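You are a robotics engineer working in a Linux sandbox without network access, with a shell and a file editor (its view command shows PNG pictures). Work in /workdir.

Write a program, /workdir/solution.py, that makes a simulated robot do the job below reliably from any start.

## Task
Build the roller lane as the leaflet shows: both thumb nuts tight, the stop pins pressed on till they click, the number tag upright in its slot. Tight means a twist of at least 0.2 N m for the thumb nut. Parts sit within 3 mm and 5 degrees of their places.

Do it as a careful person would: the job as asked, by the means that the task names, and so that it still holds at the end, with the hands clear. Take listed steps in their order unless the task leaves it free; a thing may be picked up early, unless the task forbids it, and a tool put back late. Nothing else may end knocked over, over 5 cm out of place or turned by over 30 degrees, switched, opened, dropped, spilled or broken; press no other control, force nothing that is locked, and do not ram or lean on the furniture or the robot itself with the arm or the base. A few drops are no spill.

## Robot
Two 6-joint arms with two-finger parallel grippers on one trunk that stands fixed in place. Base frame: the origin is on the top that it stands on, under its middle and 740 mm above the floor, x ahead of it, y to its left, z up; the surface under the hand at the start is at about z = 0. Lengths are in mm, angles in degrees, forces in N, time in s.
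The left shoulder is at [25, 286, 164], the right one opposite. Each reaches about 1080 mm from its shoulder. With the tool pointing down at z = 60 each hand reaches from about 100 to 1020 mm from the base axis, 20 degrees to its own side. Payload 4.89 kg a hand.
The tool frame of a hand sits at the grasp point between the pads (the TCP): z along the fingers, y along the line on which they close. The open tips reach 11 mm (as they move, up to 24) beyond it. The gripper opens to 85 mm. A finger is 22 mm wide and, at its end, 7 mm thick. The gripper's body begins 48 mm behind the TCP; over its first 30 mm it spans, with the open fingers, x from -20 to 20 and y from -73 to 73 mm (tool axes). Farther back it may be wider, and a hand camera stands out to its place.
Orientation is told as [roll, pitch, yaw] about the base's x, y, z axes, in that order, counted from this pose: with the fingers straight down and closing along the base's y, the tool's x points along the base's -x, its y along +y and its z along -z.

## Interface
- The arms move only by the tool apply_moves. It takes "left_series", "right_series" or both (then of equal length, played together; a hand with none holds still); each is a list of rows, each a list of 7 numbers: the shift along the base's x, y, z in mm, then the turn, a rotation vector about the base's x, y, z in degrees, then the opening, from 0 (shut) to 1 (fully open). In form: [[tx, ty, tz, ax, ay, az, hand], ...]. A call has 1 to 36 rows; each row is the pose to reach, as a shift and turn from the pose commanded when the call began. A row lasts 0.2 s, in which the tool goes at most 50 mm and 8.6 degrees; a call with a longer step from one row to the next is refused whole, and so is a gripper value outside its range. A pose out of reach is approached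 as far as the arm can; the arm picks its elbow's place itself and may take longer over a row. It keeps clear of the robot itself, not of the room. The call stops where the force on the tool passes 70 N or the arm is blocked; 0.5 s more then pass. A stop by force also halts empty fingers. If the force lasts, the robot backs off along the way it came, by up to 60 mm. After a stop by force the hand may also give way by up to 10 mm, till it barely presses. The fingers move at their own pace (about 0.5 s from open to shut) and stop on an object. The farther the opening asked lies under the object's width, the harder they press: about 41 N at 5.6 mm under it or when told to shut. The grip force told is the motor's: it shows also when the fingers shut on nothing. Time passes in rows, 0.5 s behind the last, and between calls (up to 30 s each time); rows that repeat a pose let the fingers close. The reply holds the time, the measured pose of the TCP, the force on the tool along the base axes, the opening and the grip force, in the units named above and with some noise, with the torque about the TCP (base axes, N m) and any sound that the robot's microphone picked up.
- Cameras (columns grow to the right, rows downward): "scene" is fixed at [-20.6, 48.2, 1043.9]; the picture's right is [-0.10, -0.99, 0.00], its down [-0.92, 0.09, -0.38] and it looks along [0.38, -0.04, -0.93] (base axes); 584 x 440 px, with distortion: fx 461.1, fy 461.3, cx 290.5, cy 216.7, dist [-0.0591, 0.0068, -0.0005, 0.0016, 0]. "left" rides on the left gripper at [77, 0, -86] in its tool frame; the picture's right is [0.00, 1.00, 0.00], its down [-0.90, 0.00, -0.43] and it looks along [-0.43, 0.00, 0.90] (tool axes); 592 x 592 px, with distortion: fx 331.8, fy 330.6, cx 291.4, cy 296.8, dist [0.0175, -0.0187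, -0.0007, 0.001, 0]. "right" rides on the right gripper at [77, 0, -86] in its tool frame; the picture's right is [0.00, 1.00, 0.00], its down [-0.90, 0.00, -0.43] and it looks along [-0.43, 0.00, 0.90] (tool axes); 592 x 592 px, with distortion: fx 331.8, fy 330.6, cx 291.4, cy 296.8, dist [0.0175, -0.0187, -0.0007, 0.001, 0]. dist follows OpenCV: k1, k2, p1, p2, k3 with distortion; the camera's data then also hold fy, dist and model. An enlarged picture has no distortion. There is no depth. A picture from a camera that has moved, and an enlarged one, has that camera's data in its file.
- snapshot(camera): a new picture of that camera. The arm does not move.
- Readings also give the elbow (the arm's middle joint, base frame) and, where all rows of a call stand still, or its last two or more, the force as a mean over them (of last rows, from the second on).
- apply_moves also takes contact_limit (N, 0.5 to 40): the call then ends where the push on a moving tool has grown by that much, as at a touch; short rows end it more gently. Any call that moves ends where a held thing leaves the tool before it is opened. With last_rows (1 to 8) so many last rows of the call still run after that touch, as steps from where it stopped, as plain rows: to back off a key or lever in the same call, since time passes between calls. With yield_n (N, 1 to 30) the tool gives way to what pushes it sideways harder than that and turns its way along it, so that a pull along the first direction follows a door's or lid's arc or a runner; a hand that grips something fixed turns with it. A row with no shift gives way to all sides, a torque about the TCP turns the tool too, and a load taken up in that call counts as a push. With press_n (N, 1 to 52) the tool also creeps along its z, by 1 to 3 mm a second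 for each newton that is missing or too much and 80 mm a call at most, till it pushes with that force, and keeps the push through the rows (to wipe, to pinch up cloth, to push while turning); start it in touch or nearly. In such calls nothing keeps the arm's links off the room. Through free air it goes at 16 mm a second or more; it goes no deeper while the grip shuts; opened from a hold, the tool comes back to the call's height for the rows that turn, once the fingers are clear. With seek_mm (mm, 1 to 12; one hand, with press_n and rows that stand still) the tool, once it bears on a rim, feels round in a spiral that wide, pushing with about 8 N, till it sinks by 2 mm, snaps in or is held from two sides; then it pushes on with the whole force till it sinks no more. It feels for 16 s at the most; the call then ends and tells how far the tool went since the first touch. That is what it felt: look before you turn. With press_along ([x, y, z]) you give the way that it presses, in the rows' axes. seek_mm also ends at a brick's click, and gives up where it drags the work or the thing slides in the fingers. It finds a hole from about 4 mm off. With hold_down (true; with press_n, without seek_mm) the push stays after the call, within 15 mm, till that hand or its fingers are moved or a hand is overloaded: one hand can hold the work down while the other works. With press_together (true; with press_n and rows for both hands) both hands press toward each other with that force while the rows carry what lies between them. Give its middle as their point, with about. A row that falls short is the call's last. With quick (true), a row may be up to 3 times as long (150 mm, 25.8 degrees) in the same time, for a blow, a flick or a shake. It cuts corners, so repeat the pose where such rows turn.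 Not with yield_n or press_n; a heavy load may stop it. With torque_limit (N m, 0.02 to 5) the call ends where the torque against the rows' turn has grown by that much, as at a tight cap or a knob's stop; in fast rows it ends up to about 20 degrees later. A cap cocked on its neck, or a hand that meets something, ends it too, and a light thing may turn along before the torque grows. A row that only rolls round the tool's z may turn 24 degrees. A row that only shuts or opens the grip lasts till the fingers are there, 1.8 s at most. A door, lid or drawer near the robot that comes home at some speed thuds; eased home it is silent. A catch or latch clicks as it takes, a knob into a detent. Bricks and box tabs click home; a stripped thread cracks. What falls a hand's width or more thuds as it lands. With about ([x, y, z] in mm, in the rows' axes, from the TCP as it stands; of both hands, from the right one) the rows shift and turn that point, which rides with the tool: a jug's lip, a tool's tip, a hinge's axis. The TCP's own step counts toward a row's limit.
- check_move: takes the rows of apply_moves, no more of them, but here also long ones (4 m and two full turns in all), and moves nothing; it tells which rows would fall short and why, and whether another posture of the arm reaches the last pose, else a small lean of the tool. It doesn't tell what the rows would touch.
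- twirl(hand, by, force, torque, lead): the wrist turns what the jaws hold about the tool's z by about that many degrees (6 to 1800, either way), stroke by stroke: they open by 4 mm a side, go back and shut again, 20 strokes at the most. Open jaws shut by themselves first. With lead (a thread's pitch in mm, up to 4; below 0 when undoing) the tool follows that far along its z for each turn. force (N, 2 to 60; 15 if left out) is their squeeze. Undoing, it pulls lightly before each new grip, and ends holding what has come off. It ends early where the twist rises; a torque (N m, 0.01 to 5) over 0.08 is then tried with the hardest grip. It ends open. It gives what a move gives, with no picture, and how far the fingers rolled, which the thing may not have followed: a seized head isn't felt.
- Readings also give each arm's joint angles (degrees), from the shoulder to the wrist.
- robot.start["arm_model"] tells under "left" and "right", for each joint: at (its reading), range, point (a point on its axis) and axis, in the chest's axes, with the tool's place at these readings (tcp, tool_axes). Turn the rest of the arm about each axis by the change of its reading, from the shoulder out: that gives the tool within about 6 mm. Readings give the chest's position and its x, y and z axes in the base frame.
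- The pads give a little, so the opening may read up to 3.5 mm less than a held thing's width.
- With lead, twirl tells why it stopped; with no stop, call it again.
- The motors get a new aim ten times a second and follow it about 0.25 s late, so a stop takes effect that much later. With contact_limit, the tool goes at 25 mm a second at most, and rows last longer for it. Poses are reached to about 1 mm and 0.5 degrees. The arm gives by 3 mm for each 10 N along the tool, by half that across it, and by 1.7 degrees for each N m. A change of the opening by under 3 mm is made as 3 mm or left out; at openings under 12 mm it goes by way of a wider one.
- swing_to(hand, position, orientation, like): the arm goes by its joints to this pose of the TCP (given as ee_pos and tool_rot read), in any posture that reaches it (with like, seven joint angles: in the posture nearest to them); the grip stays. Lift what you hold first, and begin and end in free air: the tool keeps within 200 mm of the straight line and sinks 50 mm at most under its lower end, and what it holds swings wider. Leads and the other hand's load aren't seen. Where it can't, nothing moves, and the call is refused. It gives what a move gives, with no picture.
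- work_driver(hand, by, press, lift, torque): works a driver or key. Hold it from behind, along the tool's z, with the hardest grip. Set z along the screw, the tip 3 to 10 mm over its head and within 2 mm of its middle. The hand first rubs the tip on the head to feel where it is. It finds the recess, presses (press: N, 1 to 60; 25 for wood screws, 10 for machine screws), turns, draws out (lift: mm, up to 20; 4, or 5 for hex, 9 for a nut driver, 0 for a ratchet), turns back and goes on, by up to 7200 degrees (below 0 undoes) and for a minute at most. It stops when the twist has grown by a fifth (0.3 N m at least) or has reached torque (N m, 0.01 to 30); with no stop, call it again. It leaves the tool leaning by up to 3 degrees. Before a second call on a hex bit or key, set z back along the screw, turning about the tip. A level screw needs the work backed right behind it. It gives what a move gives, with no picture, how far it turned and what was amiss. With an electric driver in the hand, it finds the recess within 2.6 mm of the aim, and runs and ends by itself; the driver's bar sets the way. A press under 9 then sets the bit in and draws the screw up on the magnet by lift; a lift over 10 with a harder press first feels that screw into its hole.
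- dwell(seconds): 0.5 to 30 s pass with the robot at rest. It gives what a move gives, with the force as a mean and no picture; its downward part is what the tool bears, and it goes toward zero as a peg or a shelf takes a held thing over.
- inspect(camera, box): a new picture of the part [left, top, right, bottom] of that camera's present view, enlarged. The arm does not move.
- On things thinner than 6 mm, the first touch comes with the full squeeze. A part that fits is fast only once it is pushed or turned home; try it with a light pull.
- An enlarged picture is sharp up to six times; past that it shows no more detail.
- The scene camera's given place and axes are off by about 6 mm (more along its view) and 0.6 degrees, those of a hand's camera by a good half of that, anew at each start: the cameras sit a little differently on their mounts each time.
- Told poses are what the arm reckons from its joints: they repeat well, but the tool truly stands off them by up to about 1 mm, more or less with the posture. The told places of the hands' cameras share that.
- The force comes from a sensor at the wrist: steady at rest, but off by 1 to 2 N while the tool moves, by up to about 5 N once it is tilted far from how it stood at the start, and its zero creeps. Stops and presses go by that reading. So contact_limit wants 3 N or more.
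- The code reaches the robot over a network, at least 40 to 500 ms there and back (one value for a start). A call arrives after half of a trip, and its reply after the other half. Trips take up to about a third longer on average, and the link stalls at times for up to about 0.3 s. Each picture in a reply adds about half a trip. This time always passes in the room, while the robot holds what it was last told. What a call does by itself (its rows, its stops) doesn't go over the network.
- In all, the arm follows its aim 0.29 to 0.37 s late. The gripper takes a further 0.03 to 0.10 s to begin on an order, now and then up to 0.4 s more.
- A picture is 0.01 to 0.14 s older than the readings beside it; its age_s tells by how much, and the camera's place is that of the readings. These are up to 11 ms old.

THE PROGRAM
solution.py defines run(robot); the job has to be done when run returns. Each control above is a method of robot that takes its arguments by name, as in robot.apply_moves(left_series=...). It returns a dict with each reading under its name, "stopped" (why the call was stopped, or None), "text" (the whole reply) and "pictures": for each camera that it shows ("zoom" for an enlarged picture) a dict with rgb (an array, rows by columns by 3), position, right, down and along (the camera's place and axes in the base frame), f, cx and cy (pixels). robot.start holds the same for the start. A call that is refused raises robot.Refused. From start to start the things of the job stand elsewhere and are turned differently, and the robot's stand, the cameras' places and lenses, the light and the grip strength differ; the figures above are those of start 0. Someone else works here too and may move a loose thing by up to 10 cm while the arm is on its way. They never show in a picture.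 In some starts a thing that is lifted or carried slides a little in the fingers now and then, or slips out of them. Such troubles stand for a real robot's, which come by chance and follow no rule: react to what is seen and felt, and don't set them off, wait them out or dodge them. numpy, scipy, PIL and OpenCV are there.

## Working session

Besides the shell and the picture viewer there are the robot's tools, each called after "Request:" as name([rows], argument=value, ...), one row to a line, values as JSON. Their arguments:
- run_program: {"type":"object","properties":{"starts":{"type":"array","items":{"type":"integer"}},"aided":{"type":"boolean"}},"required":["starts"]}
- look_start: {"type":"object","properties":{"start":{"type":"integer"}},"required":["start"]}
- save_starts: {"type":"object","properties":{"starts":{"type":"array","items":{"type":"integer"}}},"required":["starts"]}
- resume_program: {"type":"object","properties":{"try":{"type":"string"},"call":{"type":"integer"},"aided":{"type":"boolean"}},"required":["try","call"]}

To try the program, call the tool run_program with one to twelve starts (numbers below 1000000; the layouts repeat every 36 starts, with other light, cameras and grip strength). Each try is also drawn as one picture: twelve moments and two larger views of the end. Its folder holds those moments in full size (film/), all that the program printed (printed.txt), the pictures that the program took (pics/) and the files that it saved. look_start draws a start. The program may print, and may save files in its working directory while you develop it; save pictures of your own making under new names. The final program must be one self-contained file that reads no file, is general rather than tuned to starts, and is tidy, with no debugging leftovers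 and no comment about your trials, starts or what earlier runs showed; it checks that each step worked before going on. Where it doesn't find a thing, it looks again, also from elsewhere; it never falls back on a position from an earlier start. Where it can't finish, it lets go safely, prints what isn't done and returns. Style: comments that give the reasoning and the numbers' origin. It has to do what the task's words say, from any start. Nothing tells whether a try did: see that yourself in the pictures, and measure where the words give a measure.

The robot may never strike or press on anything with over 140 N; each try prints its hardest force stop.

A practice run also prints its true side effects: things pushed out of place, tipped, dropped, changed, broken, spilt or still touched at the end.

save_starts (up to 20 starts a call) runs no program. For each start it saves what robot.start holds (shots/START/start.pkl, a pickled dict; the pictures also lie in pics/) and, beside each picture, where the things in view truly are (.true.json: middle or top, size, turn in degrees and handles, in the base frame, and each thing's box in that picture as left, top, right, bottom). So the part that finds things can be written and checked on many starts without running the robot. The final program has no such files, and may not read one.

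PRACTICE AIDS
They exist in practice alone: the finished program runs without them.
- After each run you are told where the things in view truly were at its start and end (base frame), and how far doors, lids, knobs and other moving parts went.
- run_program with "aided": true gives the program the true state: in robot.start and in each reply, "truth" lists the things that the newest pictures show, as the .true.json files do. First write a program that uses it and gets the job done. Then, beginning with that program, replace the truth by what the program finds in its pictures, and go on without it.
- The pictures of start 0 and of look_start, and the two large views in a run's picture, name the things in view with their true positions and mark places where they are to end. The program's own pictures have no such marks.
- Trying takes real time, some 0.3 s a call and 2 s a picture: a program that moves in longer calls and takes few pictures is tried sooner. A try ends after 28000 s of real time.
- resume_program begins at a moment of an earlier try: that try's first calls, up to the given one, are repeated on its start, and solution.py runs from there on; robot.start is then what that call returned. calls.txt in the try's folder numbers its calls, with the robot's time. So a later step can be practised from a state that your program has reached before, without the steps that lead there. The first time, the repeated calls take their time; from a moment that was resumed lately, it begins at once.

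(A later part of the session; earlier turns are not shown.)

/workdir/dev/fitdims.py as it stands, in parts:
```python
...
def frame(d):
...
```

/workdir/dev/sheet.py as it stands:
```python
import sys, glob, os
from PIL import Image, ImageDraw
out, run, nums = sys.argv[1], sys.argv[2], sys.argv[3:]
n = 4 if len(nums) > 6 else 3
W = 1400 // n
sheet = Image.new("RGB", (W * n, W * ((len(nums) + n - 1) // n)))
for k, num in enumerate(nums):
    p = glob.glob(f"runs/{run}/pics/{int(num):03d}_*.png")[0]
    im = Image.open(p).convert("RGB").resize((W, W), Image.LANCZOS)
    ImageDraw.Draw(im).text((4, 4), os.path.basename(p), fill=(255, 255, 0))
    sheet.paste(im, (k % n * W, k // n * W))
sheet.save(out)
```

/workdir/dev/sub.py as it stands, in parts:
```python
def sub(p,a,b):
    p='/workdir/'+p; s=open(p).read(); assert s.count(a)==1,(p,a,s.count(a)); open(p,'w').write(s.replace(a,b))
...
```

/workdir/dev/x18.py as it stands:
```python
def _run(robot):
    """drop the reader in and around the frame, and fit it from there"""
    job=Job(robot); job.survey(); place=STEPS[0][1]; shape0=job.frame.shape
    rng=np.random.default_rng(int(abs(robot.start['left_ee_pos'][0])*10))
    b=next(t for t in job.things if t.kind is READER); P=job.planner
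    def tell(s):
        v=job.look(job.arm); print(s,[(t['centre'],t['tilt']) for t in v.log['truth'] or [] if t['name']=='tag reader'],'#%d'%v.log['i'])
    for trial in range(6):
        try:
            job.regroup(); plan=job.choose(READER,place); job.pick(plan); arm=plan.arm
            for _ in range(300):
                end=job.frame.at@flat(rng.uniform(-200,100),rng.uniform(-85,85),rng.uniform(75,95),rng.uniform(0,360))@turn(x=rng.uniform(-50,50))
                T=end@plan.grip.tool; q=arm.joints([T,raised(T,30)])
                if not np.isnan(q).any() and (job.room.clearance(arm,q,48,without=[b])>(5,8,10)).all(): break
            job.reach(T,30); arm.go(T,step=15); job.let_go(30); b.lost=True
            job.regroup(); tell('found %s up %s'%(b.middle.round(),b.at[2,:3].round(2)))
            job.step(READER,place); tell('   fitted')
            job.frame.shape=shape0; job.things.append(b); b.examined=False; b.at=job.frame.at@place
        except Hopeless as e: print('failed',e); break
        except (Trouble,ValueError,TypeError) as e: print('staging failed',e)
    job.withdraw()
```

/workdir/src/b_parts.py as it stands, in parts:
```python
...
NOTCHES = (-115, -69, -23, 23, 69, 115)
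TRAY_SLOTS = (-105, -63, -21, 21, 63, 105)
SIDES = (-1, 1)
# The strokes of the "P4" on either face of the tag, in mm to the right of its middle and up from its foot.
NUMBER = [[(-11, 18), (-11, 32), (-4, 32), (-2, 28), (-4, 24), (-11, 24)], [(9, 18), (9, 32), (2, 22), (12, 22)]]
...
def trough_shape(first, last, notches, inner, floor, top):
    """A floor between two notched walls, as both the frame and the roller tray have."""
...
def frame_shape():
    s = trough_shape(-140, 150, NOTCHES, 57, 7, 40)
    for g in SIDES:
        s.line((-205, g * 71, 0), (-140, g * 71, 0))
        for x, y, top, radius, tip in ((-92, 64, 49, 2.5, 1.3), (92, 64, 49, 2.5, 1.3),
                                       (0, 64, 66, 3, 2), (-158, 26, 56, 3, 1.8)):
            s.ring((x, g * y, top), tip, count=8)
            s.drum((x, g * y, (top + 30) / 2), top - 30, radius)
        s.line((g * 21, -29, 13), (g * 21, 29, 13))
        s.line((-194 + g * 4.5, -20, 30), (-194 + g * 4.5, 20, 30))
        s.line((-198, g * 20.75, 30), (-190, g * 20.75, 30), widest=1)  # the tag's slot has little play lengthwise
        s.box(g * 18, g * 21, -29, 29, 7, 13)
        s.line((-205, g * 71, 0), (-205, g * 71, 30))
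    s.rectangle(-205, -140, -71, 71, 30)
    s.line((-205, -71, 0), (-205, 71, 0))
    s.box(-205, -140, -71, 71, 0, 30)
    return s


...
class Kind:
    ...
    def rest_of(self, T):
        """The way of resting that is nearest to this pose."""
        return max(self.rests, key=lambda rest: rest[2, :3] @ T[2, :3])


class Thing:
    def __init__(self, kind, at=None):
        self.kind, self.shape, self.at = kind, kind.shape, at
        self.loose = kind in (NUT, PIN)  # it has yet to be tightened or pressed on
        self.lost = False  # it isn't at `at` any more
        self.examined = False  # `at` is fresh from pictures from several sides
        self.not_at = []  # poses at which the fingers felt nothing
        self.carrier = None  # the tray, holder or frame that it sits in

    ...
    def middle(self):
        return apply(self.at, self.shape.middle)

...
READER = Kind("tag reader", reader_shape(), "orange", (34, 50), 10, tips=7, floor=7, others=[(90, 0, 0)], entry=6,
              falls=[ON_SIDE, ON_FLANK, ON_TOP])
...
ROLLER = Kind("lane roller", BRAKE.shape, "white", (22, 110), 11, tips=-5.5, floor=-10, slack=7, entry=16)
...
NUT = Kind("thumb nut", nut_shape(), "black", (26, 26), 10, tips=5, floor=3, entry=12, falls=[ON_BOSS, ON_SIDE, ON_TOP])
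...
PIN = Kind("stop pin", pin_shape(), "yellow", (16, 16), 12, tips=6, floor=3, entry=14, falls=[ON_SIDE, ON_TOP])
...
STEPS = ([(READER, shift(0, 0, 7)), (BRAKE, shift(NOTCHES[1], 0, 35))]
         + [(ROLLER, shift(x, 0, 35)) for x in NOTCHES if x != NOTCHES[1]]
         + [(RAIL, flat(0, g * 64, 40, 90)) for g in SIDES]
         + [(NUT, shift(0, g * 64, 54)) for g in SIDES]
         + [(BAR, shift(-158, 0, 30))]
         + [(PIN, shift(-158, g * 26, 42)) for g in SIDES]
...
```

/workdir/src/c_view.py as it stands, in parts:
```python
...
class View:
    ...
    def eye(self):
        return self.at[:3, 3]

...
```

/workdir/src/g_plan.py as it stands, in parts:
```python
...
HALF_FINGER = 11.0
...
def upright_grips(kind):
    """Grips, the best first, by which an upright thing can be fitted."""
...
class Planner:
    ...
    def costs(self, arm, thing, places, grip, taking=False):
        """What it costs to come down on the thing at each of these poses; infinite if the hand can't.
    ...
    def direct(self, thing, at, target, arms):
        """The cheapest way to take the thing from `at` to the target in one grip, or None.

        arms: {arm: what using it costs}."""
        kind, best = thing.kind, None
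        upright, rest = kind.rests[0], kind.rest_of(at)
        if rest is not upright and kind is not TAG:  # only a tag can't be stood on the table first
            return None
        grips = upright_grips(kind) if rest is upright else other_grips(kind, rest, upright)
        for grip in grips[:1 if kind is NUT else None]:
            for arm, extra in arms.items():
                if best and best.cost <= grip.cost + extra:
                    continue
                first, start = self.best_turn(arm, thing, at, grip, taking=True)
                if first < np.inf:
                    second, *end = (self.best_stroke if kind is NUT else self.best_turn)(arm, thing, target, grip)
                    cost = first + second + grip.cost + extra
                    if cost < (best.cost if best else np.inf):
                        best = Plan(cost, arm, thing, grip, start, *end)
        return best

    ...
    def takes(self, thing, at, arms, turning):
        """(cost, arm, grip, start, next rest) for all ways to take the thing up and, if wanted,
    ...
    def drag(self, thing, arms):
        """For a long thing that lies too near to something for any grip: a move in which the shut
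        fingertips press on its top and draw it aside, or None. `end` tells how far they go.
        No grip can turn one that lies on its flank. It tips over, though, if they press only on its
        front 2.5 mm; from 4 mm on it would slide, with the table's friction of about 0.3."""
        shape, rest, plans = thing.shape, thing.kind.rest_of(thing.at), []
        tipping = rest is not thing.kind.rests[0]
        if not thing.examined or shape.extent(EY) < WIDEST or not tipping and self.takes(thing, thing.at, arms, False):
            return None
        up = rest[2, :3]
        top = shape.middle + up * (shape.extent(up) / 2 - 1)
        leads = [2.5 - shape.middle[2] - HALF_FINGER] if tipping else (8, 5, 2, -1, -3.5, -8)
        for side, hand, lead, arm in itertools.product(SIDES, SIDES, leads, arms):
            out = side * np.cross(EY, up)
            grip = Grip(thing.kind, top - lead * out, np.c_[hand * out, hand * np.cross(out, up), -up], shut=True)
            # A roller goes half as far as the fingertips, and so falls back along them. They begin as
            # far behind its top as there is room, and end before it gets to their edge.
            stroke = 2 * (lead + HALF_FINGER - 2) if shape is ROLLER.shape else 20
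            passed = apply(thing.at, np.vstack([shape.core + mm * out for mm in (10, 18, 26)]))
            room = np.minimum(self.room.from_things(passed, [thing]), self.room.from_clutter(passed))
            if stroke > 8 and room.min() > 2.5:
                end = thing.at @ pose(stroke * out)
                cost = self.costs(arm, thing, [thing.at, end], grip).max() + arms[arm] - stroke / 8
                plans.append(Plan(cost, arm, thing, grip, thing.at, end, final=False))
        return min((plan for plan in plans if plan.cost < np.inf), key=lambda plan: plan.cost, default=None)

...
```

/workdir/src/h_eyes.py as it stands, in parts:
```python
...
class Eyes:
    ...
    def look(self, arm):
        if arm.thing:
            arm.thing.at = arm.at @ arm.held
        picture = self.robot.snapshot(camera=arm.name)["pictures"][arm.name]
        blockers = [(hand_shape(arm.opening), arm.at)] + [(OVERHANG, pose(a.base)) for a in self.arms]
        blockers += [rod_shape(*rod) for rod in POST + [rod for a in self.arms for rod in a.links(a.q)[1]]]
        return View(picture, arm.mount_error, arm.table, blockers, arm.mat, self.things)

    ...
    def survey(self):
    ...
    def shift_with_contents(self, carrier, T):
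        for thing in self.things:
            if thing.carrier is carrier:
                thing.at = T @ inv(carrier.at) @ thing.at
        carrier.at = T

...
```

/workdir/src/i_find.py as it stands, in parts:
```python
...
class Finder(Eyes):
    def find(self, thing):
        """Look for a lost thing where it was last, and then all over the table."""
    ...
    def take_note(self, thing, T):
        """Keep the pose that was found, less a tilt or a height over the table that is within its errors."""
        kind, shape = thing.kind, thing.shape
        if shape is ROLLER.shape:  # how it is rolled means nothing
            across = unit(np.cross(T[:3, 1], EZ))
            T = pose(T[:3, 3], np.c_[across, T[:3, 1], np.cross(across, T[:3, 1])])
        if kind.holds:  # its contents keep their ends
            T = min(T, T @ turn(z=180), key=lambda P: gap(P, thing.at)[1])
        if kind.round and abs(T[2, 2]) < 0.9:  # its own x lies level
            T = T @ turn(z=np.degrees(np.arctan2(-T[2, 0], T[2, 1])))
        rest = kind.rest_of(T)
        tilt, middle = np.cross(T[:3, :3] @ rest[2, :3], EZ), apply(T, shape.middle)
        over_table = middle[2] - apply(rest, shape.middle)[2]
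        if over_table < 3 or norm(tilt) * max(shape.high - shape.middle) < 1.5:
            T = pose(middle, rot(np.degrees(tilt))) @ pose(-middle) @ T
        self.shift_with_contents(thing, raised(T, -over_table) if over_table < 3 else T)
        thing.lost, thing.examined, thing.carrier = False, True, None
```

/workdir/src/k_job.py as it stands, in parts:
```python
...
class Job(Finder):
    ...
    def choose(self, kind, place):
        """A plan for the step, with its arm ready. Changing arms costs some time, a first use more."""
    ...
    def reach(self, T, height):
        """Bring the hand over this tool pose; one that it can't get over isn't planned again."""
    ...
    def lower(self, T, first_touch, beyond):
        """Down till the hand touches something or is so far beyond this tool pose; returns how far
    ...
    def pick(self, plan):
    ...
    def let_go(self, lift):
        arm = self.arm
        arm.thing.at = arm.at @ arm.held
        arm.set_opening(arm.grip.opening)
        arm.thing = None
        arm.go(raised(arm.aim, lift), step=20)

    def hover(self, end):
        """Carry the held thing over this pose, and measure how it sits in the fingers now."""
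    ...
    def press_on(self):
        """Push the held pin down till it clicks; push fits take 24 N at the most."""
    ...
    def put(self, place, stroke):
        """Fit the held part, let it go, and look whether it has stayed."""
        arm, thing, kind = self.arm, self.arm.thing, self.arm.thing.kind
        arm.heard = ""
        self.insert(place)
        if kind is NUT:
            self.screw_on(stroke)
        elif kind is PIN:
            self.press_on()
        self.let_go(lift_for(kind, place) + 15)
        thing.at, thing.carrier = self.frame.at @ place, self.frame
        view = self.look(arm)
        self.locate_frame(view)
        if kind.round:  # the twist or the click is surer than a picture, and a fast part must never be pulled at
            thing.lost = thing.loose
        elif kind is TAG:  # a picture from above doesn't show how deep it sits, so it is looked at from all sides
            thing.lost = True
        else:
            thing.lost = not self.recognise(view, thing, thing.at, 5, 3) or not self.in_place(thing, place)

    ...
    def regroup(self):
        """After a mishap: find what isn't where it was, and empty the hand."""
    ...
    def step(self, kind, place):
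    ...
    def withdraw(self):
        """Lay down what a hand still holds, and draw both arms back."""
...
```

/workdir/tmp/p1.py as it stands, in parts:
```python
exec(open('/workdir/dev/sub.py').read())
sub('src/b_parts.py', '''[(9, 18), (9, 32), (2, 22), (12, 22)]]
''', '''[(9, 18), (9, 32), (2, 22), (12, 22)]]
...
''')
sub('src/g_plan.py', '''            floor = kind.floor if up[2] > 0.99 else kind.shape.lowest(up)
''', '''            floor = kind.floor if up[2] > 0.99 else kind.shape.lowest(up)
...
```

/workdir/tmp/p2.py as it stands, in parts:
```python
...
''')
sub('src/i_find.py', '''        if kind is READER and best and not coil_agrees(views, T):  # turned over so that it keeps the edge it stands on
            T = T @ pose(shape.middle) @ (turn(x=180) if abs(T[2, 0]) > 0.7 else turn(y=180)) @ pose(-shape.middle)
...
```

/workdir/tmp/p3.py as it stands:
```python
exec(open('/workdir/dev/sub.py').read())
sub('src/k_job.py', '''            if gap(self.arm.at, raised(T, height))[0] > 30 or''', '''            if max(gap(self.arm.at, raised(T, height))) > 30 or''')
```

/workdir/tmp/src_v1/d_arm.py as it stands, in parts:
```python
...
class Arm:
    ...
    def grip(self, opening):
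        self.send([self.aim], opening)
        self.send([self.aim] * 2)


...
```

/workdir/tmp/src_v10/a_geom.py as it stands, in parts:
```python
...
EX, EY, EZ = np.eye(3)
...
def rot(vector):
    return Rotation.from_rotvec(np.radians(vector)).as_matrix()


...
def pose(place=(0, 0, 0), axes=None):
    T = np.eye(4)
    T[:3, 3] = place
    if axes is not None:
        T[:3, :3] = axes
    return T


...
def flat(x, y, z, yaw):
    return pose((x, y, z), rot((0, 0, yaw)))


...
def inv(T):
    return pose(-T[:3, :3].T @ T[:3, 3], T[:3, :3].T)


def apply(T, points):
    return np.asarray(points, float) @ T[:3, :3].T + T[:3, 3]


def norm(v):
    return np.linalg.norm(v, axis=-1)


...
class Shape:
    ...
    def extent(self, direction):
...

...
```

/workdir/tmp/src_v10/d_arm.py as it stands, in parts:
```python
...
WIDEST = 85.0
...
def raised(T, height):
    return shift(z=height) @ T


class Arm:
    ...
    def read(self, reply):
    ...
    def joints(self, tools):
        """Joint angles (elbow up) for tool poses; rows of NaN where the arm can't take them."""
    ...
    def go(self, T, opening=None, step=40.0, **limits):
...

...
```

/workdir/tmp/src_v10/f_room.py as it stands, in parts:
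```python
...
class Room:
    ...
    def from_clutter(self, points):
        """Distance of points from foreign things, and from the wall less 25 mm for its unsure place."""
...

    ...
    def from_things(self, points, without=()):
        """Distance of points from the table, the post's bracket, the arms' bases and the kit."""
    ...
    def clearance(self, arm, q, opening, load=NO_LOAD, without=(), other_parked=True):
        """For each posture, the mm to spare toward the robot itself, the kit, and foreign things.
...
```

```bash
cd /workdir && cp -r src tmp/src_v11 && python3 - <<'E'
exec(open('/workdir/dev/sub.py').read())
p='src/g_plan.py'
sub(p,'''            return None
        grips = upright_grips(kind) if rest is upright''','''            return None
        if kind is READER and at[2, 3] > 3:  # lying on something, it may be askew, and would stay so on the pocket's rim
            return None
        grips = upright_grips(kind) if rest is upright''')
sub(p,'''        """For a long thing that lies too near to something for any grip: a move in which the shut
        fingertips press on its top and draw it aside, or None. `end` tells how far they go.
        No grip can turn one that lies on its flank. It tips over, though, if they press only on its
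        front 2.5 mm; from 4 mm on it would slide, with the table's friction of about 0.3."""
        shape, rest, plans = thing.shape, thing.kind.rest_of(thing.at), []
        tipping = rest is not thing.kind.rests[0]
        if not thing.examined or shape.extent(EY) < WIDEST or not tipping and self.takes(thing, thing.at, arms, False):
            return None
        up = rest[2, :3]
        top = shape.middle + up * (shape.extent(up) / 2 - 1)
        leads = [2.5 - shape.middle[2] - HALF_FINGER] if tipping else (8, 5, 2, -1, -3.5, -8)
        for side, hand, lead, arm in itertools.product(SIDES, SIDES, leads, arms):
            out = side * np.cross(EY, up)
''','''        """For a thing that lies too near to something for any grip: a move in which the shut
        fingertips press on its top and draw it aside, or None. `end` tells how far they go.
        No grip can turn a long one that lies on its flank. It tips over, though, if they press only on
        its front 2.5 mm; from 4 mm on it would slide, with the table's friction of about 0.3."""
        shape, rest, plans = thing.shape, thing.kind.rest_of(thing.at), []
        up, long = rest[2, :3], shape.extent(EY) > WIDEST
        tipping = long and rest is not thing.kind.rests[0]
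        if not thing.examined or max(abs(up)) < 0.99 or not tipping and self.takes(thing, thing.at, arms, False):
            return None
        top = shape.middle + up * (shape.extent(up) / 2 - 1)
        ways = [np.cross(EY, up)] if long else np.eye(3)[abs(up) < 0.5]
        leads = [2.5 - shape.middle[2] - HALF_FINGER] if tipping else (8, 5, 2, -1, -3.5, -8) if long else (2, -2)
        for way, side, hand, lead, arm in itertools.product(ways, SIDES, SIDES, leads, arms):
            out = side * way
''')
sub(p,'''            stroke = 2 * (lead + HALF_FINGER - 2) if shape is ROLLER.shape else 20
            passed = apply(thing.at, np.vstack([shape.core + mm * out for mm in (10, 18, 26)]))
''','''            stroke = 2 * (lead + HALF_FINGER - 2) if shape is ROLLER.shape else 20 if long else 14
            passed = apply(thing.at, np.vstack([shape.core + mm * out for mm in (10, 18, 26)[:2 + long]]))
''')
E
cat > dev/x19.py <<'E'
def _run(robot):
    """drop small things into the frame's corners, and get them out"""
    job=Job(robot); job.survey(); shape0=job.frame.shape
    rng=np.random.default_rng(int(abs(robot.start['left_ee_pos'][0])*10))
    P=job.planner
    def tell(s,b):
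        v=job.look(job.arm); print(s,[(t['centre'],t['tilt']) for t in v.log['truth'] or [] if t['name']==b.kind.name],'#%d'%v.log['i'])
    for kind,yaw in ((READER,90),(NUT,0),(READER,15),(PIN,0)):
        place=next(p for k,p in STEPS if k is kind)
        try:
            job.regroup(); plan=job.choose(kind,place); job.pick(plan); arm=plan.arm; b=plan.thing
            found=[]
            for g in SIDES:
              for extra in (kind.turns if kind.round else (0,180)):
                R=rot((0,0,yaw)); hx,hy=b.shape.extent(R[0])/2,b.shape.extent(R[1])/2
                end=job.frame.at@flat(-140+hx+2.5,g*(57-hy-2.5),42-(kind.round*2),yaw+extra)
                T=end@plan.grip.tool; q=arm.joints([T,raised(T,50)])
                if not np.isnan(q).any(): found.append((min(job.room.clearance(arm,q,plan.grip.opening,without=[b]).min(0)-(-10,-2,0)),end))
            end=max(found,key=lambda f:f[0])[1]; job.hover(end); T=end@inv(arm.held)
            job.reach(T,40); job.lower(T,3,0); job.let_go(40); b.lost=True
            job.regroup(); tell('found %s %s up %s'%(kind.name,b.middle.round(),b.at[2,:3].round(2)),b)
            if kind is READER:
                job.step(READER,place); tell('   fitted',b)
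                job.frame.shape=shape0; job.things.append(b); b.examined=False; b.at=job.frame.at@place
            else:
                for _ in range(5):
                    job.regroup()
                    if not b.examined: job.find(b)
                    plan=P.plan([b],job.frame.at@place,{job.arm:0})
                    if not plan: print('   no plan'); break
                    if plan.grip.width:
                        job.pick(plan); job.regroup(); tell('   taken out',b); break
                    job.drag(plan); print('   dragged')
        except Hopeless as e: print('failed',e); break
        except (Trouble,ValueError,TypeError) as e: print('staging failed',e)
    job.withdraw()
E
./build.sh x dev/x19.py; awk 'length>120' src/*.py
```

```text
        if kind is READER and at[2, 3] > 3:  # lying on something, it may be askew, and would stay so on the pocket's rim
```

Request:
run_program(starts=[2,13,21], aided=true)

```text
start 2: the program ran to its end; ended at 317 s after 116 calls; force stops 0; side effects: none; picture: runs/073_start2/film.png
truly, at the start (base frame, mm): lane frame middle [296.0, -295.0, 33.0], turned -88.0 degrees; tag reader middle [407.0, -69.0, 8.0], turned 145.0 degrees; lane roller middle [294.0, -593.0, 24.0], turned -109.0 degrees; brake roller middle [240.0, -753.0, 24.0], turned -109.0 degrees; lane roller middle [280.0, -633.0, 24.0], turned -109.0 degrees; lane roller middle [267.0, -673.0, 24.0], turned -109.0 degrees; lane roller middle [254.0, -713.0, 24.0], turned -109.0 degrees; lane roller middle [227.0, -793.0, 24.0], turned -109.0 degrees; guide rail middle [409.0, -408.0, 7.0], turned -91.0 degrees; guide rail middle [465.0, -257.0, 7.0], turned 90.0 degrees; stop bar middle [580.0, 95.0, 6.0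], turned -99.0 degrees; number tag middle [176.0, -71.0, 24.0], turned -19.0 degrees; thumb nut middle [222.0, 50.0, 9.0], turned -111.0 degrees; stop pin middle [420.0, 4.0, 11.0], turned 70.0 degrees; thumb nut middle [315.0, -3.0, 9.0], turned 107.0 degrees; stop pin middle [142.0, -283.0, 11.0], turned -161.0 degrees
truly, at the end (base frame, mm): lane frame middle [296.0, -295.0, 33.0], turned -88.0 degrees; tag reader middle [256.0, -211.0, 15.0], turned -178.0 degrees; lane roller middle [294.0, -593.0, 24.0], turned -109.0 degrees; brake roller middle [240.0, -753.0, 24.0], turned -109.0 degrees; lane roller middle [280.0, -633.0, 24.0], turned -109.0 degrees; lane roller middle [267.0, -673.0, 24.0], turned -109.0 degrees; lane roller middle [254.0, -713.0, 24.0], turned -109.0 degrees; lane roller middle [227.0, -793.0, 24.0], turned -109.0 degrees; guide rail middle [409.0, -408.0, 7.0], turned -91.0 degrees; guide rail middle [465.0, -257.0, 7.0], turned 90.0 degrees; stop bar middle [580.0, 95.0, 6.0], turned -99.0 degrees; number tag middle [176.0, -71.0, 24.0], turned -19.0 degrees; thumb nut middle [222.0, 50.0, 9.0], turned -111.0 degrees; stop pin middle [420.0, 4.0, 11.0], turned 70.0 degrees; thumb nut middle [315.0, -3.0, 9.0], turned 107.0 degrees; stop pin middle [142.0, -283.0, 11.0], turned -161.0 degrees
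found tag reader [ 255. -212.   11.] up [-0.13 -0.15  0.98] [([256.0, -211.0, 15.0], 0)] #24
failed no grip reaches both the tag reader and its place

start 13: the program ran to its end; ended at 937 s after 341 calls; force stops 0; side effects: none; picture: runs/073_start13/film.png
truly, at the start (base frame, mm): lane frame middle [312.0, 39.0, 33.0], turned -91.0 degrees; tag reader middle [596.0, 285.0, 8.0], turned -73.0 degrees; lane roller middle [366.0, -240.0, 24.0], turned -88.0 degrees; brake roller middle [372.0, -408.0, 24.0], turned -88.0 degrees; lane roller middle [368.0, -282.0, 24.0], turned -88.0 degrees; lane roller middle [369.0, -324.0, 24.0], turned -88.0 degrees; lane roller middle [371.0, -366.0, 24.0], turned -88.0 degrees; lane roller middle [374.0, -450.0, 24.0], turned -88.0 degrees; guide rail middle [425.0, 24.0, 7.0], turned -91.0 degrees; guide rail middle [464.0, -52.0, 7.0], turned -90.0 degrees; stop bar middle [357.0, 272.0, 6.0], turned 96.0 degrees; number tag middle [216.0, 302.0, 24.0], turned -13.0 degrees; thumb nut middle [415.0, 355.0, 9.0], turned 179.0 degrees; stop pin middle [455.0, 237.0, 11.0], turned 15.0 degrees; thumb nut middle [121.0, 111.0, 9.0], turned 70.0 degrees; stop pin middle [502.0, 324.0, 11.0], turned 15.0 degrees
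truly, at the end (base frame, mm): lane frame middle [312.0, 39.0, 33.0], turned -91.0 degrees; tag reader middle [312.0, 12.0, 15.0], turned 90.0 degrees; lane roller middle [366.0, -240.0, 24.0], turned -88.0 degrees; brake roller middle [372.0, -408.0, 24.0], turned -88.0 degrees; lane roller middle [368.0, -282.0, 24.0], turned -88.0 degrees; lane roller middle [369.0, -324.0, 24.0], turned -88.0 degrees; lane roller middle [371.0, -366.0, 24.0], turned -88.0 degrees; lane roller middle [374.0, -450.0, 24.0], turned -88.0 degrees; guide rail middle [425.0, 24.0, 7.0], turned -91.0 degrees; guide rail middle [464.0, -52.0, 7.0], turned -90.0 degrees; stop bar middle [357.0, 272.0, 6.0], turned 96.0 degrees; number tag middle [216.0, 302.0, 24.0], turned -13.0 degrees; thumb nut middle [399.0, 400.0, 9.0], turned 64.0 degrees; stop pin middle [279.0, 140.0, 18.0], turned -13.0 degrees; thumb nut middle [121.0, 111.0, 9.0], turned 70.0 degrees; stop pin middle [502.0, 324.0, 11.0], turned 15.0 degrees
found tag reader [276. 126.  15.] up [0.12 0.02 0.99] [([277.0, 126.0, 15.0], 0)] #17
   fitted [([311.0, 11.0, 15.0], 0)] #46
found thumb nut [271. 136.  15.] up [0. 0. 1.] [([270.0, 136.0, 16.0], 0), ([121.0, 111.0, 9.0], 0)] #52
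   dragged
   taken out [([399.0, 400.0, 9.0], 0), ([121.0, 111.0, 9.0], 0)] #58
found tag reader [339. 128.  15.] up [-0. -0.  1.] [([339.0, 127.0, 15.0], 0)] #64
   fitted [([312.0, 12.0, 15.0], 0)] #73
found stop pin [266. 141.  18.] up [ 0. -0.  1.] [([266.0, 141.0, 18.0], 0), ([502.0, 324.0, 11.0], 0)] #79
   dragged
staging failed the fingers didn't get down beside it

start 21: the program ran to its end; ended at 693 s after 262 calls; force stops 0; side effects: none; picture: runs/073_start21/film.png
truly, at the start (base frame, mm): lane frame middle [248.0, -74.0, 33.0], turned -97.0 degrees; tag reader middle [342.0, 199.0, 8.0], turned -155.0 degrees; lane roller middle [338.0, -330.0, 24.0], turned -99.0 degrees; brake roller middle [313.0, -496.0, 24.0], turned -99.0 degrees; lane roller middle [332.0, -372.0, 24.0], turned -99.0 degrees; lane roller middle [326.0, -413.0, 24.0], turned -99.0 degrees; lane roller middle [319.0, -455.0, 24.0], turned -99.0 degrees; lane roller middle [306.0, -538.0, 24.0], turned -99.0 degrees; guide rail middle [366.0, -70.0, 7.0], turned -91.0 degrees; guide rail middle [403.0, -40.0, 7.0], turned -91.0 degrees; stop bar middle [405.0, 353.0, 6.0], turned -139.0 degrees; number tag middle [153.0, 167.0, 24.0], turned 8.0 degrees; thumb nut middle [328.0, 296.0, 9.0], turned 91.0 degrees; stop pin middle [129.0, 101.0, 11.0], turned -92.0 degrees; thumb nut middle [39.0, 183.0, 9.0], turned -40.0 degrees; stop pin middle [419.0, 144.0, 11.0], turned -43.0 degrees
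truly, at the end (base frame, mm): lane frame middle [248.0, -74.0, 33.0], turned -97.0 degrees; tag reader middle [245.0, -102.0, 15.0], turned 84.0 degrees; lane roller middle [338.0, -330.0, 24.0], turned -99.0 degrees; brake roller middle [313.0, -496.0, 24.0], turned -99.0 degrees; lane roller middle [332.0, -372.0, 24.0], turned -99.0 degrees; lane roller middle [326.0, -413.0, 24.0], turned -99.0 degrees; lane roller middle [319.0, -455.0, 24.0], turned -99.0 degrees; lane roller middle [306.0, -538.0, 24.0], turned -99.0 degrees; guide rail middle [366.0, -70.0, 7.0], turned -91.0 degrees; guide rail middle [403.0, -40.0, 7.0], turned -91.0 degrees; stop bar middle [405.0, 353.0, 6.0], turned -139.0 degrees; number tag middle [153.0, 167.0, 24.0], turned 8.0 degrees; thumb nut middle [320.0, 201.0, 9.0], turned 142.0 degrees; stop pin middle [129.0, 101.0, 11.0], turned -92.0 degrees; thumb nut middle [39.0, 183.0, 9.0], turned -40.0 degrees; stop pin middle [230.0, 32.0, 18.0], turned -78.0 degrees
found tag reader [296.   4.  14.] up [-0. -0.  1.] [([297.0, 4.0, 15.0], 0)] #17
   fitted [([244.0, -102.0, 15.0], 0)] #26
found thumb nut [221.  25.  15.] up [-0.  0.  1.] [([222.0, 24.0, 16.0], 0), ([39.0, 183.0, 9.0], 0)] #32
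   taken out [([320.0, 201.0, 9.0], 0), ([39.0, 183.0, 9.0], 0)] #34
found tag reader [285.   7.  15.] up [-0. -0.  1.] [([286.0, 7.0, 15.0], 0)] #40
   fitted [([245.0, -102.0, 15.0], 0)] #49
found stop pin [216.  33.  17.] up [ 0. -0.  1.] [([129.0, 101.0, 11.0], 0), ([216.0, 33.0, 18.0], 0)] #55
   dragged
staging failed the fingers didn't get down beside it
```

```bash
cd /workdir; tail -n 12 runs/073_start2/notes.txt | cut -c1-220; echo; grep -v "locate_frame" runs/073_start13/notes.txt | cut -c1-200 | sed -n '8,60p'; echo ...; tail -n 12 runs/073_start13/notes.txt | cut -c1-200; echo; tail -n 12 runs/073_start21/notes.txt | cut -c1-200; python3 dev/sheet.py tmp/s1.png runs/073_start2 21 22 23 2>&1 | tail -1
```

```text
  [38 93s] survey [-40, -165] 730.0 cpu 31
  [50 143s] calibrate right [ 0.4   3.24  0.19 -0.3   0.09  0.17] -0.75 err [-0.8  0.8  0. ] [0.84, 0.79, 0.76, 0.86, 0.9]
  [50 143s] choose ===== tag reader right cost 2.74 tilt 10  
  [53 154s] locate #19 tag reader [0.22, 0.8, 0.8] err [-0.9 -0.2 -0.5]
  [56 162s] lower proud 0.27 off [-0.14 -0.28] deg 0.19 
  [59 167s] pick opening 33.8 grip 34.0
  [61 170s] in_hand #20 [0.92, 0.96, 0.94] [-0.14  0.56 -0.36 -0.27  0.   -0.21] err [-1.2  0.9 -0.7]
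  [64 175s] lower proud 0.12 off [-0.6  -0.12] deg 0.12 
  [73 190s] EXAM #23 tag reader q 0.97 [ 254.7 -211.8   11.3] [-0.13 -0.15  0.98] cpu 10 ([256.0, -211.0, 15.0], 0, -178.0)
  [114 304s] choose TROUBLE no grip reaches both the tag reader and its place
cpu 53.16

  [44 116s] lower proud -0.32 off [-0.13  0.19] deg 0.12 
  [55 141s] EXAM #16 tag reader q 0.93 [276.5 126.5  15.2] [0.12 0.02 0.99] cpu 10 ([277.0, 126.0, 15.0], 0, 178.0)
  [56 141s] choose ===== tag reader right cost -1.66 tilt 7  TABLE [275.15 112.39   8.56]
  [59 163s] locate #18 tag reader [0.84, 0.85, 0.85] err [-1.2  0.4  0.2]
  [62 168s] lower proud 2.78 off [0.04 0.01] deg 0.27 touch 1N
  [64 174s] drag [ -0.45 -13.99   0.26]
  [70 184s] EXAM #21 tag reader q 1.02 [276.4 112.7  15.2] [-0.01  0.    1.  ] cpu 13 ([276.0, 112.0, 15.0], 0, 178.0)
  [70 184s] choose ===== tag reader right cost -1.67 tilt 0  TABLE [276.82 126.72   8.16]
  [73 208s] locate #22 tag reader [0.76, 0.76, 0.76] err [-0.2  1.   0.3]
  [76 214s] lower proud 1.94 off [0.46 0.67] deg 0.42 touch 1N
  [78 220s] drag [ 0.42 13.99 -0.  ]
  [84 230s] EXAM #25 tag reader q 1.0 [276.5 125.7  14.9] [-0.01 -0.03  1.  ] cpu 9 ([276.0, 126.0, 15.0], 0, 178.0)
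  [84 230s] choose ===== tag reader right cost -1.66 tilt 0  TABLE [276.2  111.73   7.91]
  [87 250s] locate #26 tag reader [0.8, 0.8, 0.8] err [ 0.4  0.2 -0.2]
  [90 256s] lower proud 2.43 off [-0.09  0.08] deg 0.28 touch 1N
  [92 261s] drag [ -0.33 -14.     0.  ]
  [98 272s] EXAM #29 tag reader q 1.09 [276.3 112.4  15. ] [0.01 0.   1.  ] cpu 10 ([276.0, 112.0, 15.0], 0, 178.0)
  [98 272s] choose ===== tag reader right cost -1.67 tilt 0  TABLE [276.78 126.44   7.98]
  [101 293s] locate #30 tag reader [0.83, 0.83, 0.83] err [-0.2  0.7  0.2]
  [104 298s] lower proud 2.13 off [0.12 0.48] deg 0.17 touch 0N
  [106 304s] drag [ 0.44 13.99  0.  ]
  [112 315s] EXAM #33 tag reader q 1.03 [277.  125.7  14.5] [0.01 0.03 1.  ] cpu 11 ([277.0, 126.0, 15.0], 0, 178.0)
  [112 315s] choose ===== tag reader right cost -1.67 tilt 0  TABLE [276.57 111.68   7.52]
  [115 338s] locate #34 tag reader [0.77, 0.77, 0.77] err [-0.4  0.2 -0.6]
  [118 344s] lower proud 2.91 off [-0.26  0.35] deg 0.42 touch 1N
  [119 346s] drag [ -0.44 -13.99   0.  ]
  [125 357s] EXAM #37 tag reader q 1.04 [276.6 125.7  15. ] [-0.02 -0.02  1.  ] cpu 10 ([277.0, 126.0, 15.0], 0, 178.0)
  [125 357s] choose ===== tag reader right cost -1.61 tilt 0  TABLE [290.6  125.34   8.02]
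  [127 374s] locate #38 tag reader [0.86, 0.86, 0.86] err [-0.3 -0.4 -0.5]
  [130 380s] lower proud 2.62 off [-0.26  0.16] deg 0.01 touch 1N
  [132 386s] drag [13.99 -0.41 -0.  ]
  [139 402s] EXAM #41 tag reader q 1.07 [290.1 125.4  14.6] [0.   0.01 1.  ] cpu 11 ([290.0, 125.0, 15.0], 0, 178.0)
  [139 402s] choose ===== tag reader right cost 4.83 tilt 0  TABLE [160.    0.   -0.3]
  [141 421s] locate #42 tag reader [0.72, 0.72, 0.72] err [ 0.2  1.  -0.4]
  [142 423s] approach CLOSE -5.0 47.4 1.05
  [144 428s] lower proud 0.15 off [0.25 0.1 ] deg 0.21 
  [147 434s] pick opening 34.0 grip 28.7
  [150 442s] lower proud 1.02 off [0.6 0.4] deg 0.24 touch 0N
  [153 447s] set_down [160.    0.   -0.3]
  [153 447s] choose ===== tag reader right cost 2.46 tilt 0  
  [155 448s] locate #43 tag reader [0.92, 0.92, 0.92] err [ 0.1  0.9 -1.2]
  [158 456s] lower proud 0.14 off [-0.21  0.22] deg 0.12 
  [161 461s] pick opening 34.0 grip 28.9
  [163 464s] in_hand #44 [0.89, 0.89, 0.89] [-0.34 -0.38 -0.09  0.22  0.1   0.04] err [ 1.1  0.3 -0.8]
  [166 471s] lower proud 0.08 off [-0.4  -0.48] deg 0.24 touch 0N
  [170 476s] put #45 [(0.83, array([ 0.2, -0.6,  0.4,  0. ])), (0.83, array([ 0.2, -0.6,  0.4,  0. ]))]
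  [171 476s] choose ===== thumb nut right cost 3.05 tilt 0 135.0 
  [173 481s] locate #47 thumb nut [0.11, 0.56, 0.56] err [-0.3  0.6 -0.7]
  [176 488s] lower proud 0.21 off [ 0.07 -0.19] deg 0.3 
  [179 493s] pick opening 25.9 grip 28.8
  [181 496s] in_hand #48 [0.67, 0.73, 0.68] [-0.33 -0.16 -0.28  0.23 -0.2   0.1 ] err [ 0.3  0.4 -1.2]
  [184 502s] lower proud 0.1 off [0.24 0.06] deg 0.17 
  [194 522s] EXAM #51 thumb nut q 0.77 [270.5 136.   15. ] [0. 0. 1.] cpu 9 ([270.0, 136.0, 16.0], 0, 117.0)
...
  [304 827s] in_hand #75 [0.6, 0.6, 0.6] [-0.38 -0.04 -0.03 -0.06 -0.3  -0.  ] err [ 0.2  0.7 -0.5]
  [307 833s] lower proud 0.19 off [-0.22  0.05] deg 0.18 
  [317 853s] EXAM #78 stop pin q 0.9 [266.2 141.5  17.7] [ 0.   -0.01  1.  ] cpu 3 ([266.0, 141.0, 18.0], 0, -13.0)
  [320 869s] locate #80 stop pin [0.67, 0.67, 0.67] err [ 0.5  0.5 -0.4]
  [323 875s] lower proud 2.56 off [0.11 0.14] deg 0.25 touch 0N
  [325 881s] drag [13.95 -1.19  0.  ]
  [332 897s] EXAM #83 stop pin q 1.0 [279.2 139.8  17.7] [ 0.   -0.04  1.  ] cpu 5 ([279.0, 140.0, 18.0], 0, -13.0)
  [334 915s] locate #84 stop pin [0.88, 0.88, 0.88] err [-0.1  0.6 -0.3]
  [335 917s] approach CLOSE 0.0 20.0 -0.39
  [337 922s] lower proud 17.82 off [0.51 0.84] deg 0.19 touch 0N
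  [338 923s] pick TROUBLE the fingers didn't get down beside it
cpu 250.8

  [223 579s] in_hand #51 [0.61, 0.61, 0.62] [ 0.37  0.11 -0.03  0.1  -0.2  -0.1 ] err [ 0.3 -0.4  0.1]
  [226 585s] lower proud -0.46 off [ 0.4  -0.38] deg 0.19 
  [236 607s] EXAM #54 stop pin q 0.95 [215.6  33.1  17.3] [ 0.01 -0.04  1.  ] cpu 4 ([216.0, 33.0, 18.0], 0, -78.0)
  [239 626s] locate #56 stop pin [0.63, 0.61, 0.61] err [ 0.2 -0.1 -0.9]
  [242 632s] lower proud 2.3 off [0.03 0.14] deg 0.12 touch 1N
  [244 638s] drag [13.98 -0.72  0.  ]
  [252 658s] EXAM #59 stop pin q 0.88 [229.9  32.1  17.7] [ 0.   -0.06  1.  ] cpu 5 ([230.0, 32.0, 18.0], 0, -78.0)
  [255 671s] locate #60 stop pin [0.81, 0.81, 0.81] err [ 0.4  1.  -0.2]
  [256 673s] approach CLOSE -5.0 30.0 -0.36
  [258 679s] lower proud 9.76 off [-0.18 -0.5 ] deg 0.24 touch 2N
  [259 680s] pick TROUBLE the fingers didn't get down beside it
cpu 131.03
IndexError: list index out of range
```

```bash
cd /workdir && python3 - <<'E'
exec(open('/workdir/dev/sub.py').read())
p='src/g_plan.py'
sub(p,'''        if kind is READER and at[2, 3] > 3:  # lying on something, it may be askew, and would stay so on the pocket's rim
''','''        if kind is READER and at[2, 3] > 3:  # up on something it may lie askew, and would then catch on its pocket
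''')
sub(p,'''            passed = apply(thing.at, np.vstack([shape.core + mm * out for mm in (10, 18, 26)[:2 + long]]))
            room = np.minimum(self.room.from_things(passed, [thing]), self.room.from_clutter(passed))
            if stroke > 8 and room.min() > 2.5:
                end = thing.at @ pose(stroke * out)
                cost = self.costs(arm, thing, [thing.at, end], grip).max() + arms[arm] - stroke / 8
''','''            passed = apply(thing.at, np.vstack([shape.core + mm * out for mm in (10, 18, 26, 42)]))
            room = np.minimum(self.room.from_things(passed, [thing]), self.room.from_clutter(passed))
            free = room.reshape(4, -1).min(1) > 2.5  # where it is free farther on too, it gains room
            if stroke > 8 and free[:3 if long else 2].all():
                end = thing.at @ pose(stroke * out)
                cost = self.costs(arm, thing, [thing.at, end], grip).max() + arms[arm] - stroke / 8 - 3 * free.all()
''')
p='src/i_find.py'
sub(p,'''        """Keep the pose that was found, less a tilt or a height over the table that is within its errors."""
''','''        """Keep the pose that was found, less a tilt or a height over the ground that is within its errors."""
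''')
sub(p,'''        over_table = middle[2] - apply(rest, shape.middle)[2]
        if over_table < 3 or norm(tilt) * max(shape.high - shape.middle) < 1.5:
            T = pose(middle, rot(np.degrees(tilt))) @ pose(-middle) @ T
        self.shift_with_contents(thing, raised(T, -over_table) if over_table < 3 else T)
''','''        in_frame = thing is not self.frame and (abs(apply(inv(self.frame.at), middle)[:2]) < (140, 57)).all()
        afloat = middle[2] - apply(rest, shape.middle)[2] - FRAME_FLOOR * in_frame
        flat_down = afloat < (0 if in_frame else 3)  # in the frame it may also lie on the pocket's low rim
        if flat_down or norm(tilt) * max(shape.high - shape.middle) < 1.5:
            T = pose(middle, rot(np.degrees(tilt))) @ pose(-middle) @ T
        self.shift_with_contents(thing, raised(T, -afloat) if flat_down else T)
''')
p='src/b_parts.py'
sub(p,'''SIDES = (-1, 1)
''','''FRAME_FLOOR = 7
SIDES = (-1, 1)
''')
sub(p,"trough_shape(-140, 150, NOTCHES, 57, 7, 40)","trough_shape(-140, 150, NOTCHES, 57, FRAME_FLOOR, 40)")
E
sed -n 140,145p /dev/null; grep -n "EXAM #41" -A8 runs/072_start2/notes.txt | cut -c1-200; grep -n "flat_down" src/*.py
```

```text
58:  [192 474s] EXAM #41 tag reader q 0.9 [ 296.1 -322.    13.8] [0.07 0.04 1.  ] cpu 10 ([296.0, -320.0, 18.0], 11, 93.0)
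59-  [192 474s] choose ===== tag reader right cost 6.21 tilt 9  
60-  [195 492s] locate #42 tag reader [0.65, 0.72, 0.72] err [ 1.5 -1.6 -4. ]
61-  [198 499s] lower proud -0.4 off [ 0.07 -0.48] deg 0.12 
62-  [201 505s] pick opening 36.0 grip 34.0
63-  [203 506s] in_hand #43 [0.46, 0.46, 0.51] [ 0.75 -0.53 -0.1  -0.08 -0.02 -0.26] err [-0.  -0.9 -3.5]
64-  [203 506s] locate_frame [0.8, 0.8] [ 295.96 -322.06   -0.03] -88.55
65-  [206 512s] lower proud 5.09 off [-0.01  0.19] deg 0.24 touch 1N
66-   STOP call 207 stopped in row 3 (right hand): it sank and bears again, or is held from two sides; the com [299.7, -323.0, 41.0]
src/i_find.py:228:        flat_down = afloat < (0 if in_frame else 3)  # in the frame it may also lie on the pocket's low rim
src/i_find.py:229:        if flat_down or norm(tilt) * max(shape.high - shape.middle) < 1.5:
src/i_find.py:231:        self.shift_with_contents(thing, raised(T, -afloat) if flat_down else T)
```

```bash
cd /workdir && cp tmp/src_v11/i_find.py tmp/src_v11/b_parts.py src/ && python3 - <<'E'
exec(open('/workdir/dev/sub.py').read())
sub('src/b_parts.py','''        self.loose = kind in (NUT, PIN)  # it has yet to be tightened or pressed on
''','''        self.loose = kind in (NUT, PIN, READER)  # it has yet to be tightened, pressed on or felt into its pocket
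''')
sub('src/k_job.py','''        elif kind is PIN:
            self.press_on()
''','''        elif kind is PIN:
            self.press_on()
        else:
            thing.loose = False
''')
E
grep -n "loose" src/*.py; diff -r tmp/src_v10 src | head -150; ./build.sh final; awk 'length>120' solution.py; python3 dev/unused.py; wc solution.py; cp -r src tmp/src_v12
```

```text
src/b_parts.py:145:        self.loose = kind in (NUT, PIN, READER)  # it has yet to be tightened, pressed on or felt into its pocket
src/k_job.py:214:        arm.thing.loose = False
src/k_job.py:252:        arm.thing.loose = twist < SNUG
src/k_job.py:253:        if not arm.thing.loose and (twist < 0.2 or turned < 4 * 360):
src/k_job.py:266:            thing.loose = False
src/k_job.py:272:            thing.lost = thing.loose
src/k_job.py:285:        return norm(off[:3, 3]) < 2.5 and abs(wrap(tilt, 180)) < 4 and spin < 4 and not thing.loose
diff -r tmp/src_v10/b_parts.py src/b_parts.py
13a14
> COIL = [(5, 13), (8.3, 16.3), (11.7, 19.7)]  # half the sizes of the loops on the reader's top; its underside is plain
144c145
<         self.loose = kind in (NUT, PIN)  # it has yet to be tightened or pressed on
---
>         self.loose = kind in (NUT, PIN, READER)  # it has yet to be tightened, pressed on or felt into its pocket
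168c169,170
< READER = Kind("tag reader", reader_shape(), "orange", (34, 50), 10, tips=7, floor=7, others=[(90, 0, 0)], entry=6)
---
> READER = Kind("tag reader", reader_shape(), "orange", (34, 50), 10, tips=7, floor=7, others=[(90, 0, 0)], entry=6,
>               falls=[ON_SIDE, ON_FLANK, ON_TOP])
diff -r tmp/src_v10/c_view.py src/c_view.py
199a200,217
> def coil_agrees(views, T):
>     """Whether the reader shows its coil on the face where this pose has it. Its edges are the same
>     either way round."""
>     y, x = np.mgrid[-23:24, -15:16]  # 2 mm more all round than the drawn loops
>     ink = sum(np.exp(-np.maximum(abs(x) - a, abs(y) - b) ** 2) for a, b in COIL).astype(np.float32)
>     votes = 0
>     for view in views:
>         facing = unit(apply(inv(T), view.eye) - READER.shape.middle)[2]
>         face = apply(T, np.stack([x, y, np.full(x.shape, 14 * (facing > 0))], -1))
>         if abs(facing) > 0.2 and view.shows(face.reshape(-1, 3)).mean() > 0.7:
>             # Only fine detail counts, as glare and shade are broad.
>             seen, drawn = (image - cv2.GaussianBlur(image, (0, 0), 1.5) for image in
>                            (-view.lookup(("light",), face)[0], ink))
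>             likeness = cv2.matchTemplate(np.clip(seen, -0.05, 0.05), drawn[2:-2, 2:-2], cv2.TM_CCOEFF_NORMED).max()
>             votes += facing * (likeness - 0.25)  # the coil gives 0.5 to 0.9, a plain face under 0.1
>     return votes >= 0
> 
> 
diff -r tmp/src_v10/g_plan.py src/g_plan.py
52a53,54
>             if kind is READER:  # it may lie in its pocket either way up, but is turned only on the table
>                 floor = kind.shape.lowest(up) + kind.floor * (before is after)
136a139,140
>         if kind is READER and at[2, 3] > 3:  # up on something it may lie askew, and would then catch on its pocket
>             return None
206c210
<         """For a long thing that lies too near to something for any grip: a move in which the shut
---
>         """For a thing that lies too near to something for any grip: a move in which the shut
208,209c212,213
<         No grip can turn one that lies on its flank. It tips over, though, if they press only on its
<         front 2.5 mm; from 4 mm on it would slide, with the table's friction of about 0.3."""
---
>         No grip can turn a long one that lies on its flank. It tips over, though, if they press only on
>         its front 2.5 mm; from 4 mm on it would slide, with the table's friction of about 0.3."""
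211,212c215,217
<         tipping = rest is not thing.kind.rests[0]
<         if not thing.examined or shape.extent(EY) < WIDEST or not tipping and self.takes(thing, thing.at, arms, False):
---
>         up, long = rest[2, :3], shape.extent(EY) > WIDEST
>         tipping = long and rest is not thing.kind.rests[0]
>         if not thing.examined or max(abs(up)) < 0.99 or not tipping and self.takes(thing, thing.at, arms, False):
214d218
<         up = rest[2, :3]
216,218c220,223
<         leads = [2.5 - shape.middle[2] - HALF_FINGER] if tipping else (8, 5, 2, -1, -3.5, -8)
<         for side, hand, lead, arm in itertools.product(SIDES, SIDES, leads, arms):
<             out = side * np.cross(EY, up)
---
>         ways = [np.cross(EY, up)] if long else np.eye(3)[abs(up) < 0.5]
>         leads = [2.5 - shape.middle[2] - HALF_FINGER] if tipping else (8, 5, 2, -1, -3.5, -8) if long else (2, -2)
>         for way, side, hand, lead, arm in itertools.product(ways, SIDES, SIDES, leads, arms):
>             out = side * way
222,223c227,228
<             stroke = 2 * (lead + HALF_FINGER - 2) if shape is ROLLER.shape else 20
<             passed = apply(thing.at, np.vstack([shape.core + mm * out for mm in (10, 18, 26)]))
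---
>             stroke = 2 * (lead + HALF_FINGER - 2) if shape is ROLLER.shape else 20 if long else 14
>             passed = apply(thing.at, np.vstack([shape.core + mm * out for mm in (10, 18, 26, 42)]))
225c230,231
<             if stroke > 8 and room.min() > 2.5:
---
>             free = room.reshape(4, -1).min(1) > 2.5  # where it is free farther on too, it gains room
>             if stroke > 8 and free[:3 if long else 2].all():
227c233
<                 cost = self.costs(arm, thing, [thing.at, end], grip).max() + arms[arm] - stroke / 8
---
>                 cost = self.costs(arm, thing, [thing.at, end], grip).max() + arms[arm] - stroke / 8 - 3 * free.all()
diff -r tmp/src_v10/h_eyes.py src/h_eyes.py
221c221,224
<         if quality < EDGES_FIT or not coloured([view.among_things(but=thing)], thing.kind, T):
---
>         views = [view.among_things(but=thing)]
>         if quality < EDGES_FIT or not coloured(views, thing.kind, T):
>             return False
>         if thing.kind is READER and not coil_agrees(views, T):
diff -r tmp/src_v10/i_find.py src/i_find.py
184,185c184,189
<         return max([(0, None)] + [(merit(T, quality), T) for T, quality in fits if plausible(T)],
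<                    key=lambda found: found[0])
---
>         best, T = max([(0, None)] + [(merit(T, quality), T) for T, quality in fits if plausible(T)],
>                       key=lambda found: found[0])
>         if kind is READER and T is not None and not coil_agrees(views, T):
>             over = turn(x=180) if abs(T[2, 0]) > 0.7 else turn(y=180)  # one that stands on an edge stays on it
>             T = T @ pose(shape.middle) @ over @ pose(-shape.middle)
>         return best, T
diff -r tmp/src_v10/k_job.py src/k_job.py
49c49
<             if gap(self.arm.at, raised(T, height))[0] > 30 or not self.arm.go(raised(T, height)):
---
>             if max(gap(self.arm.at, raised(T, height))) > 30 or not self.arm.go(raised(T, height)):
264a265,266
>         else:
>             thing.loose = False
def run
local measure self
local refine self
  2247  15390 115686 solution.py
```

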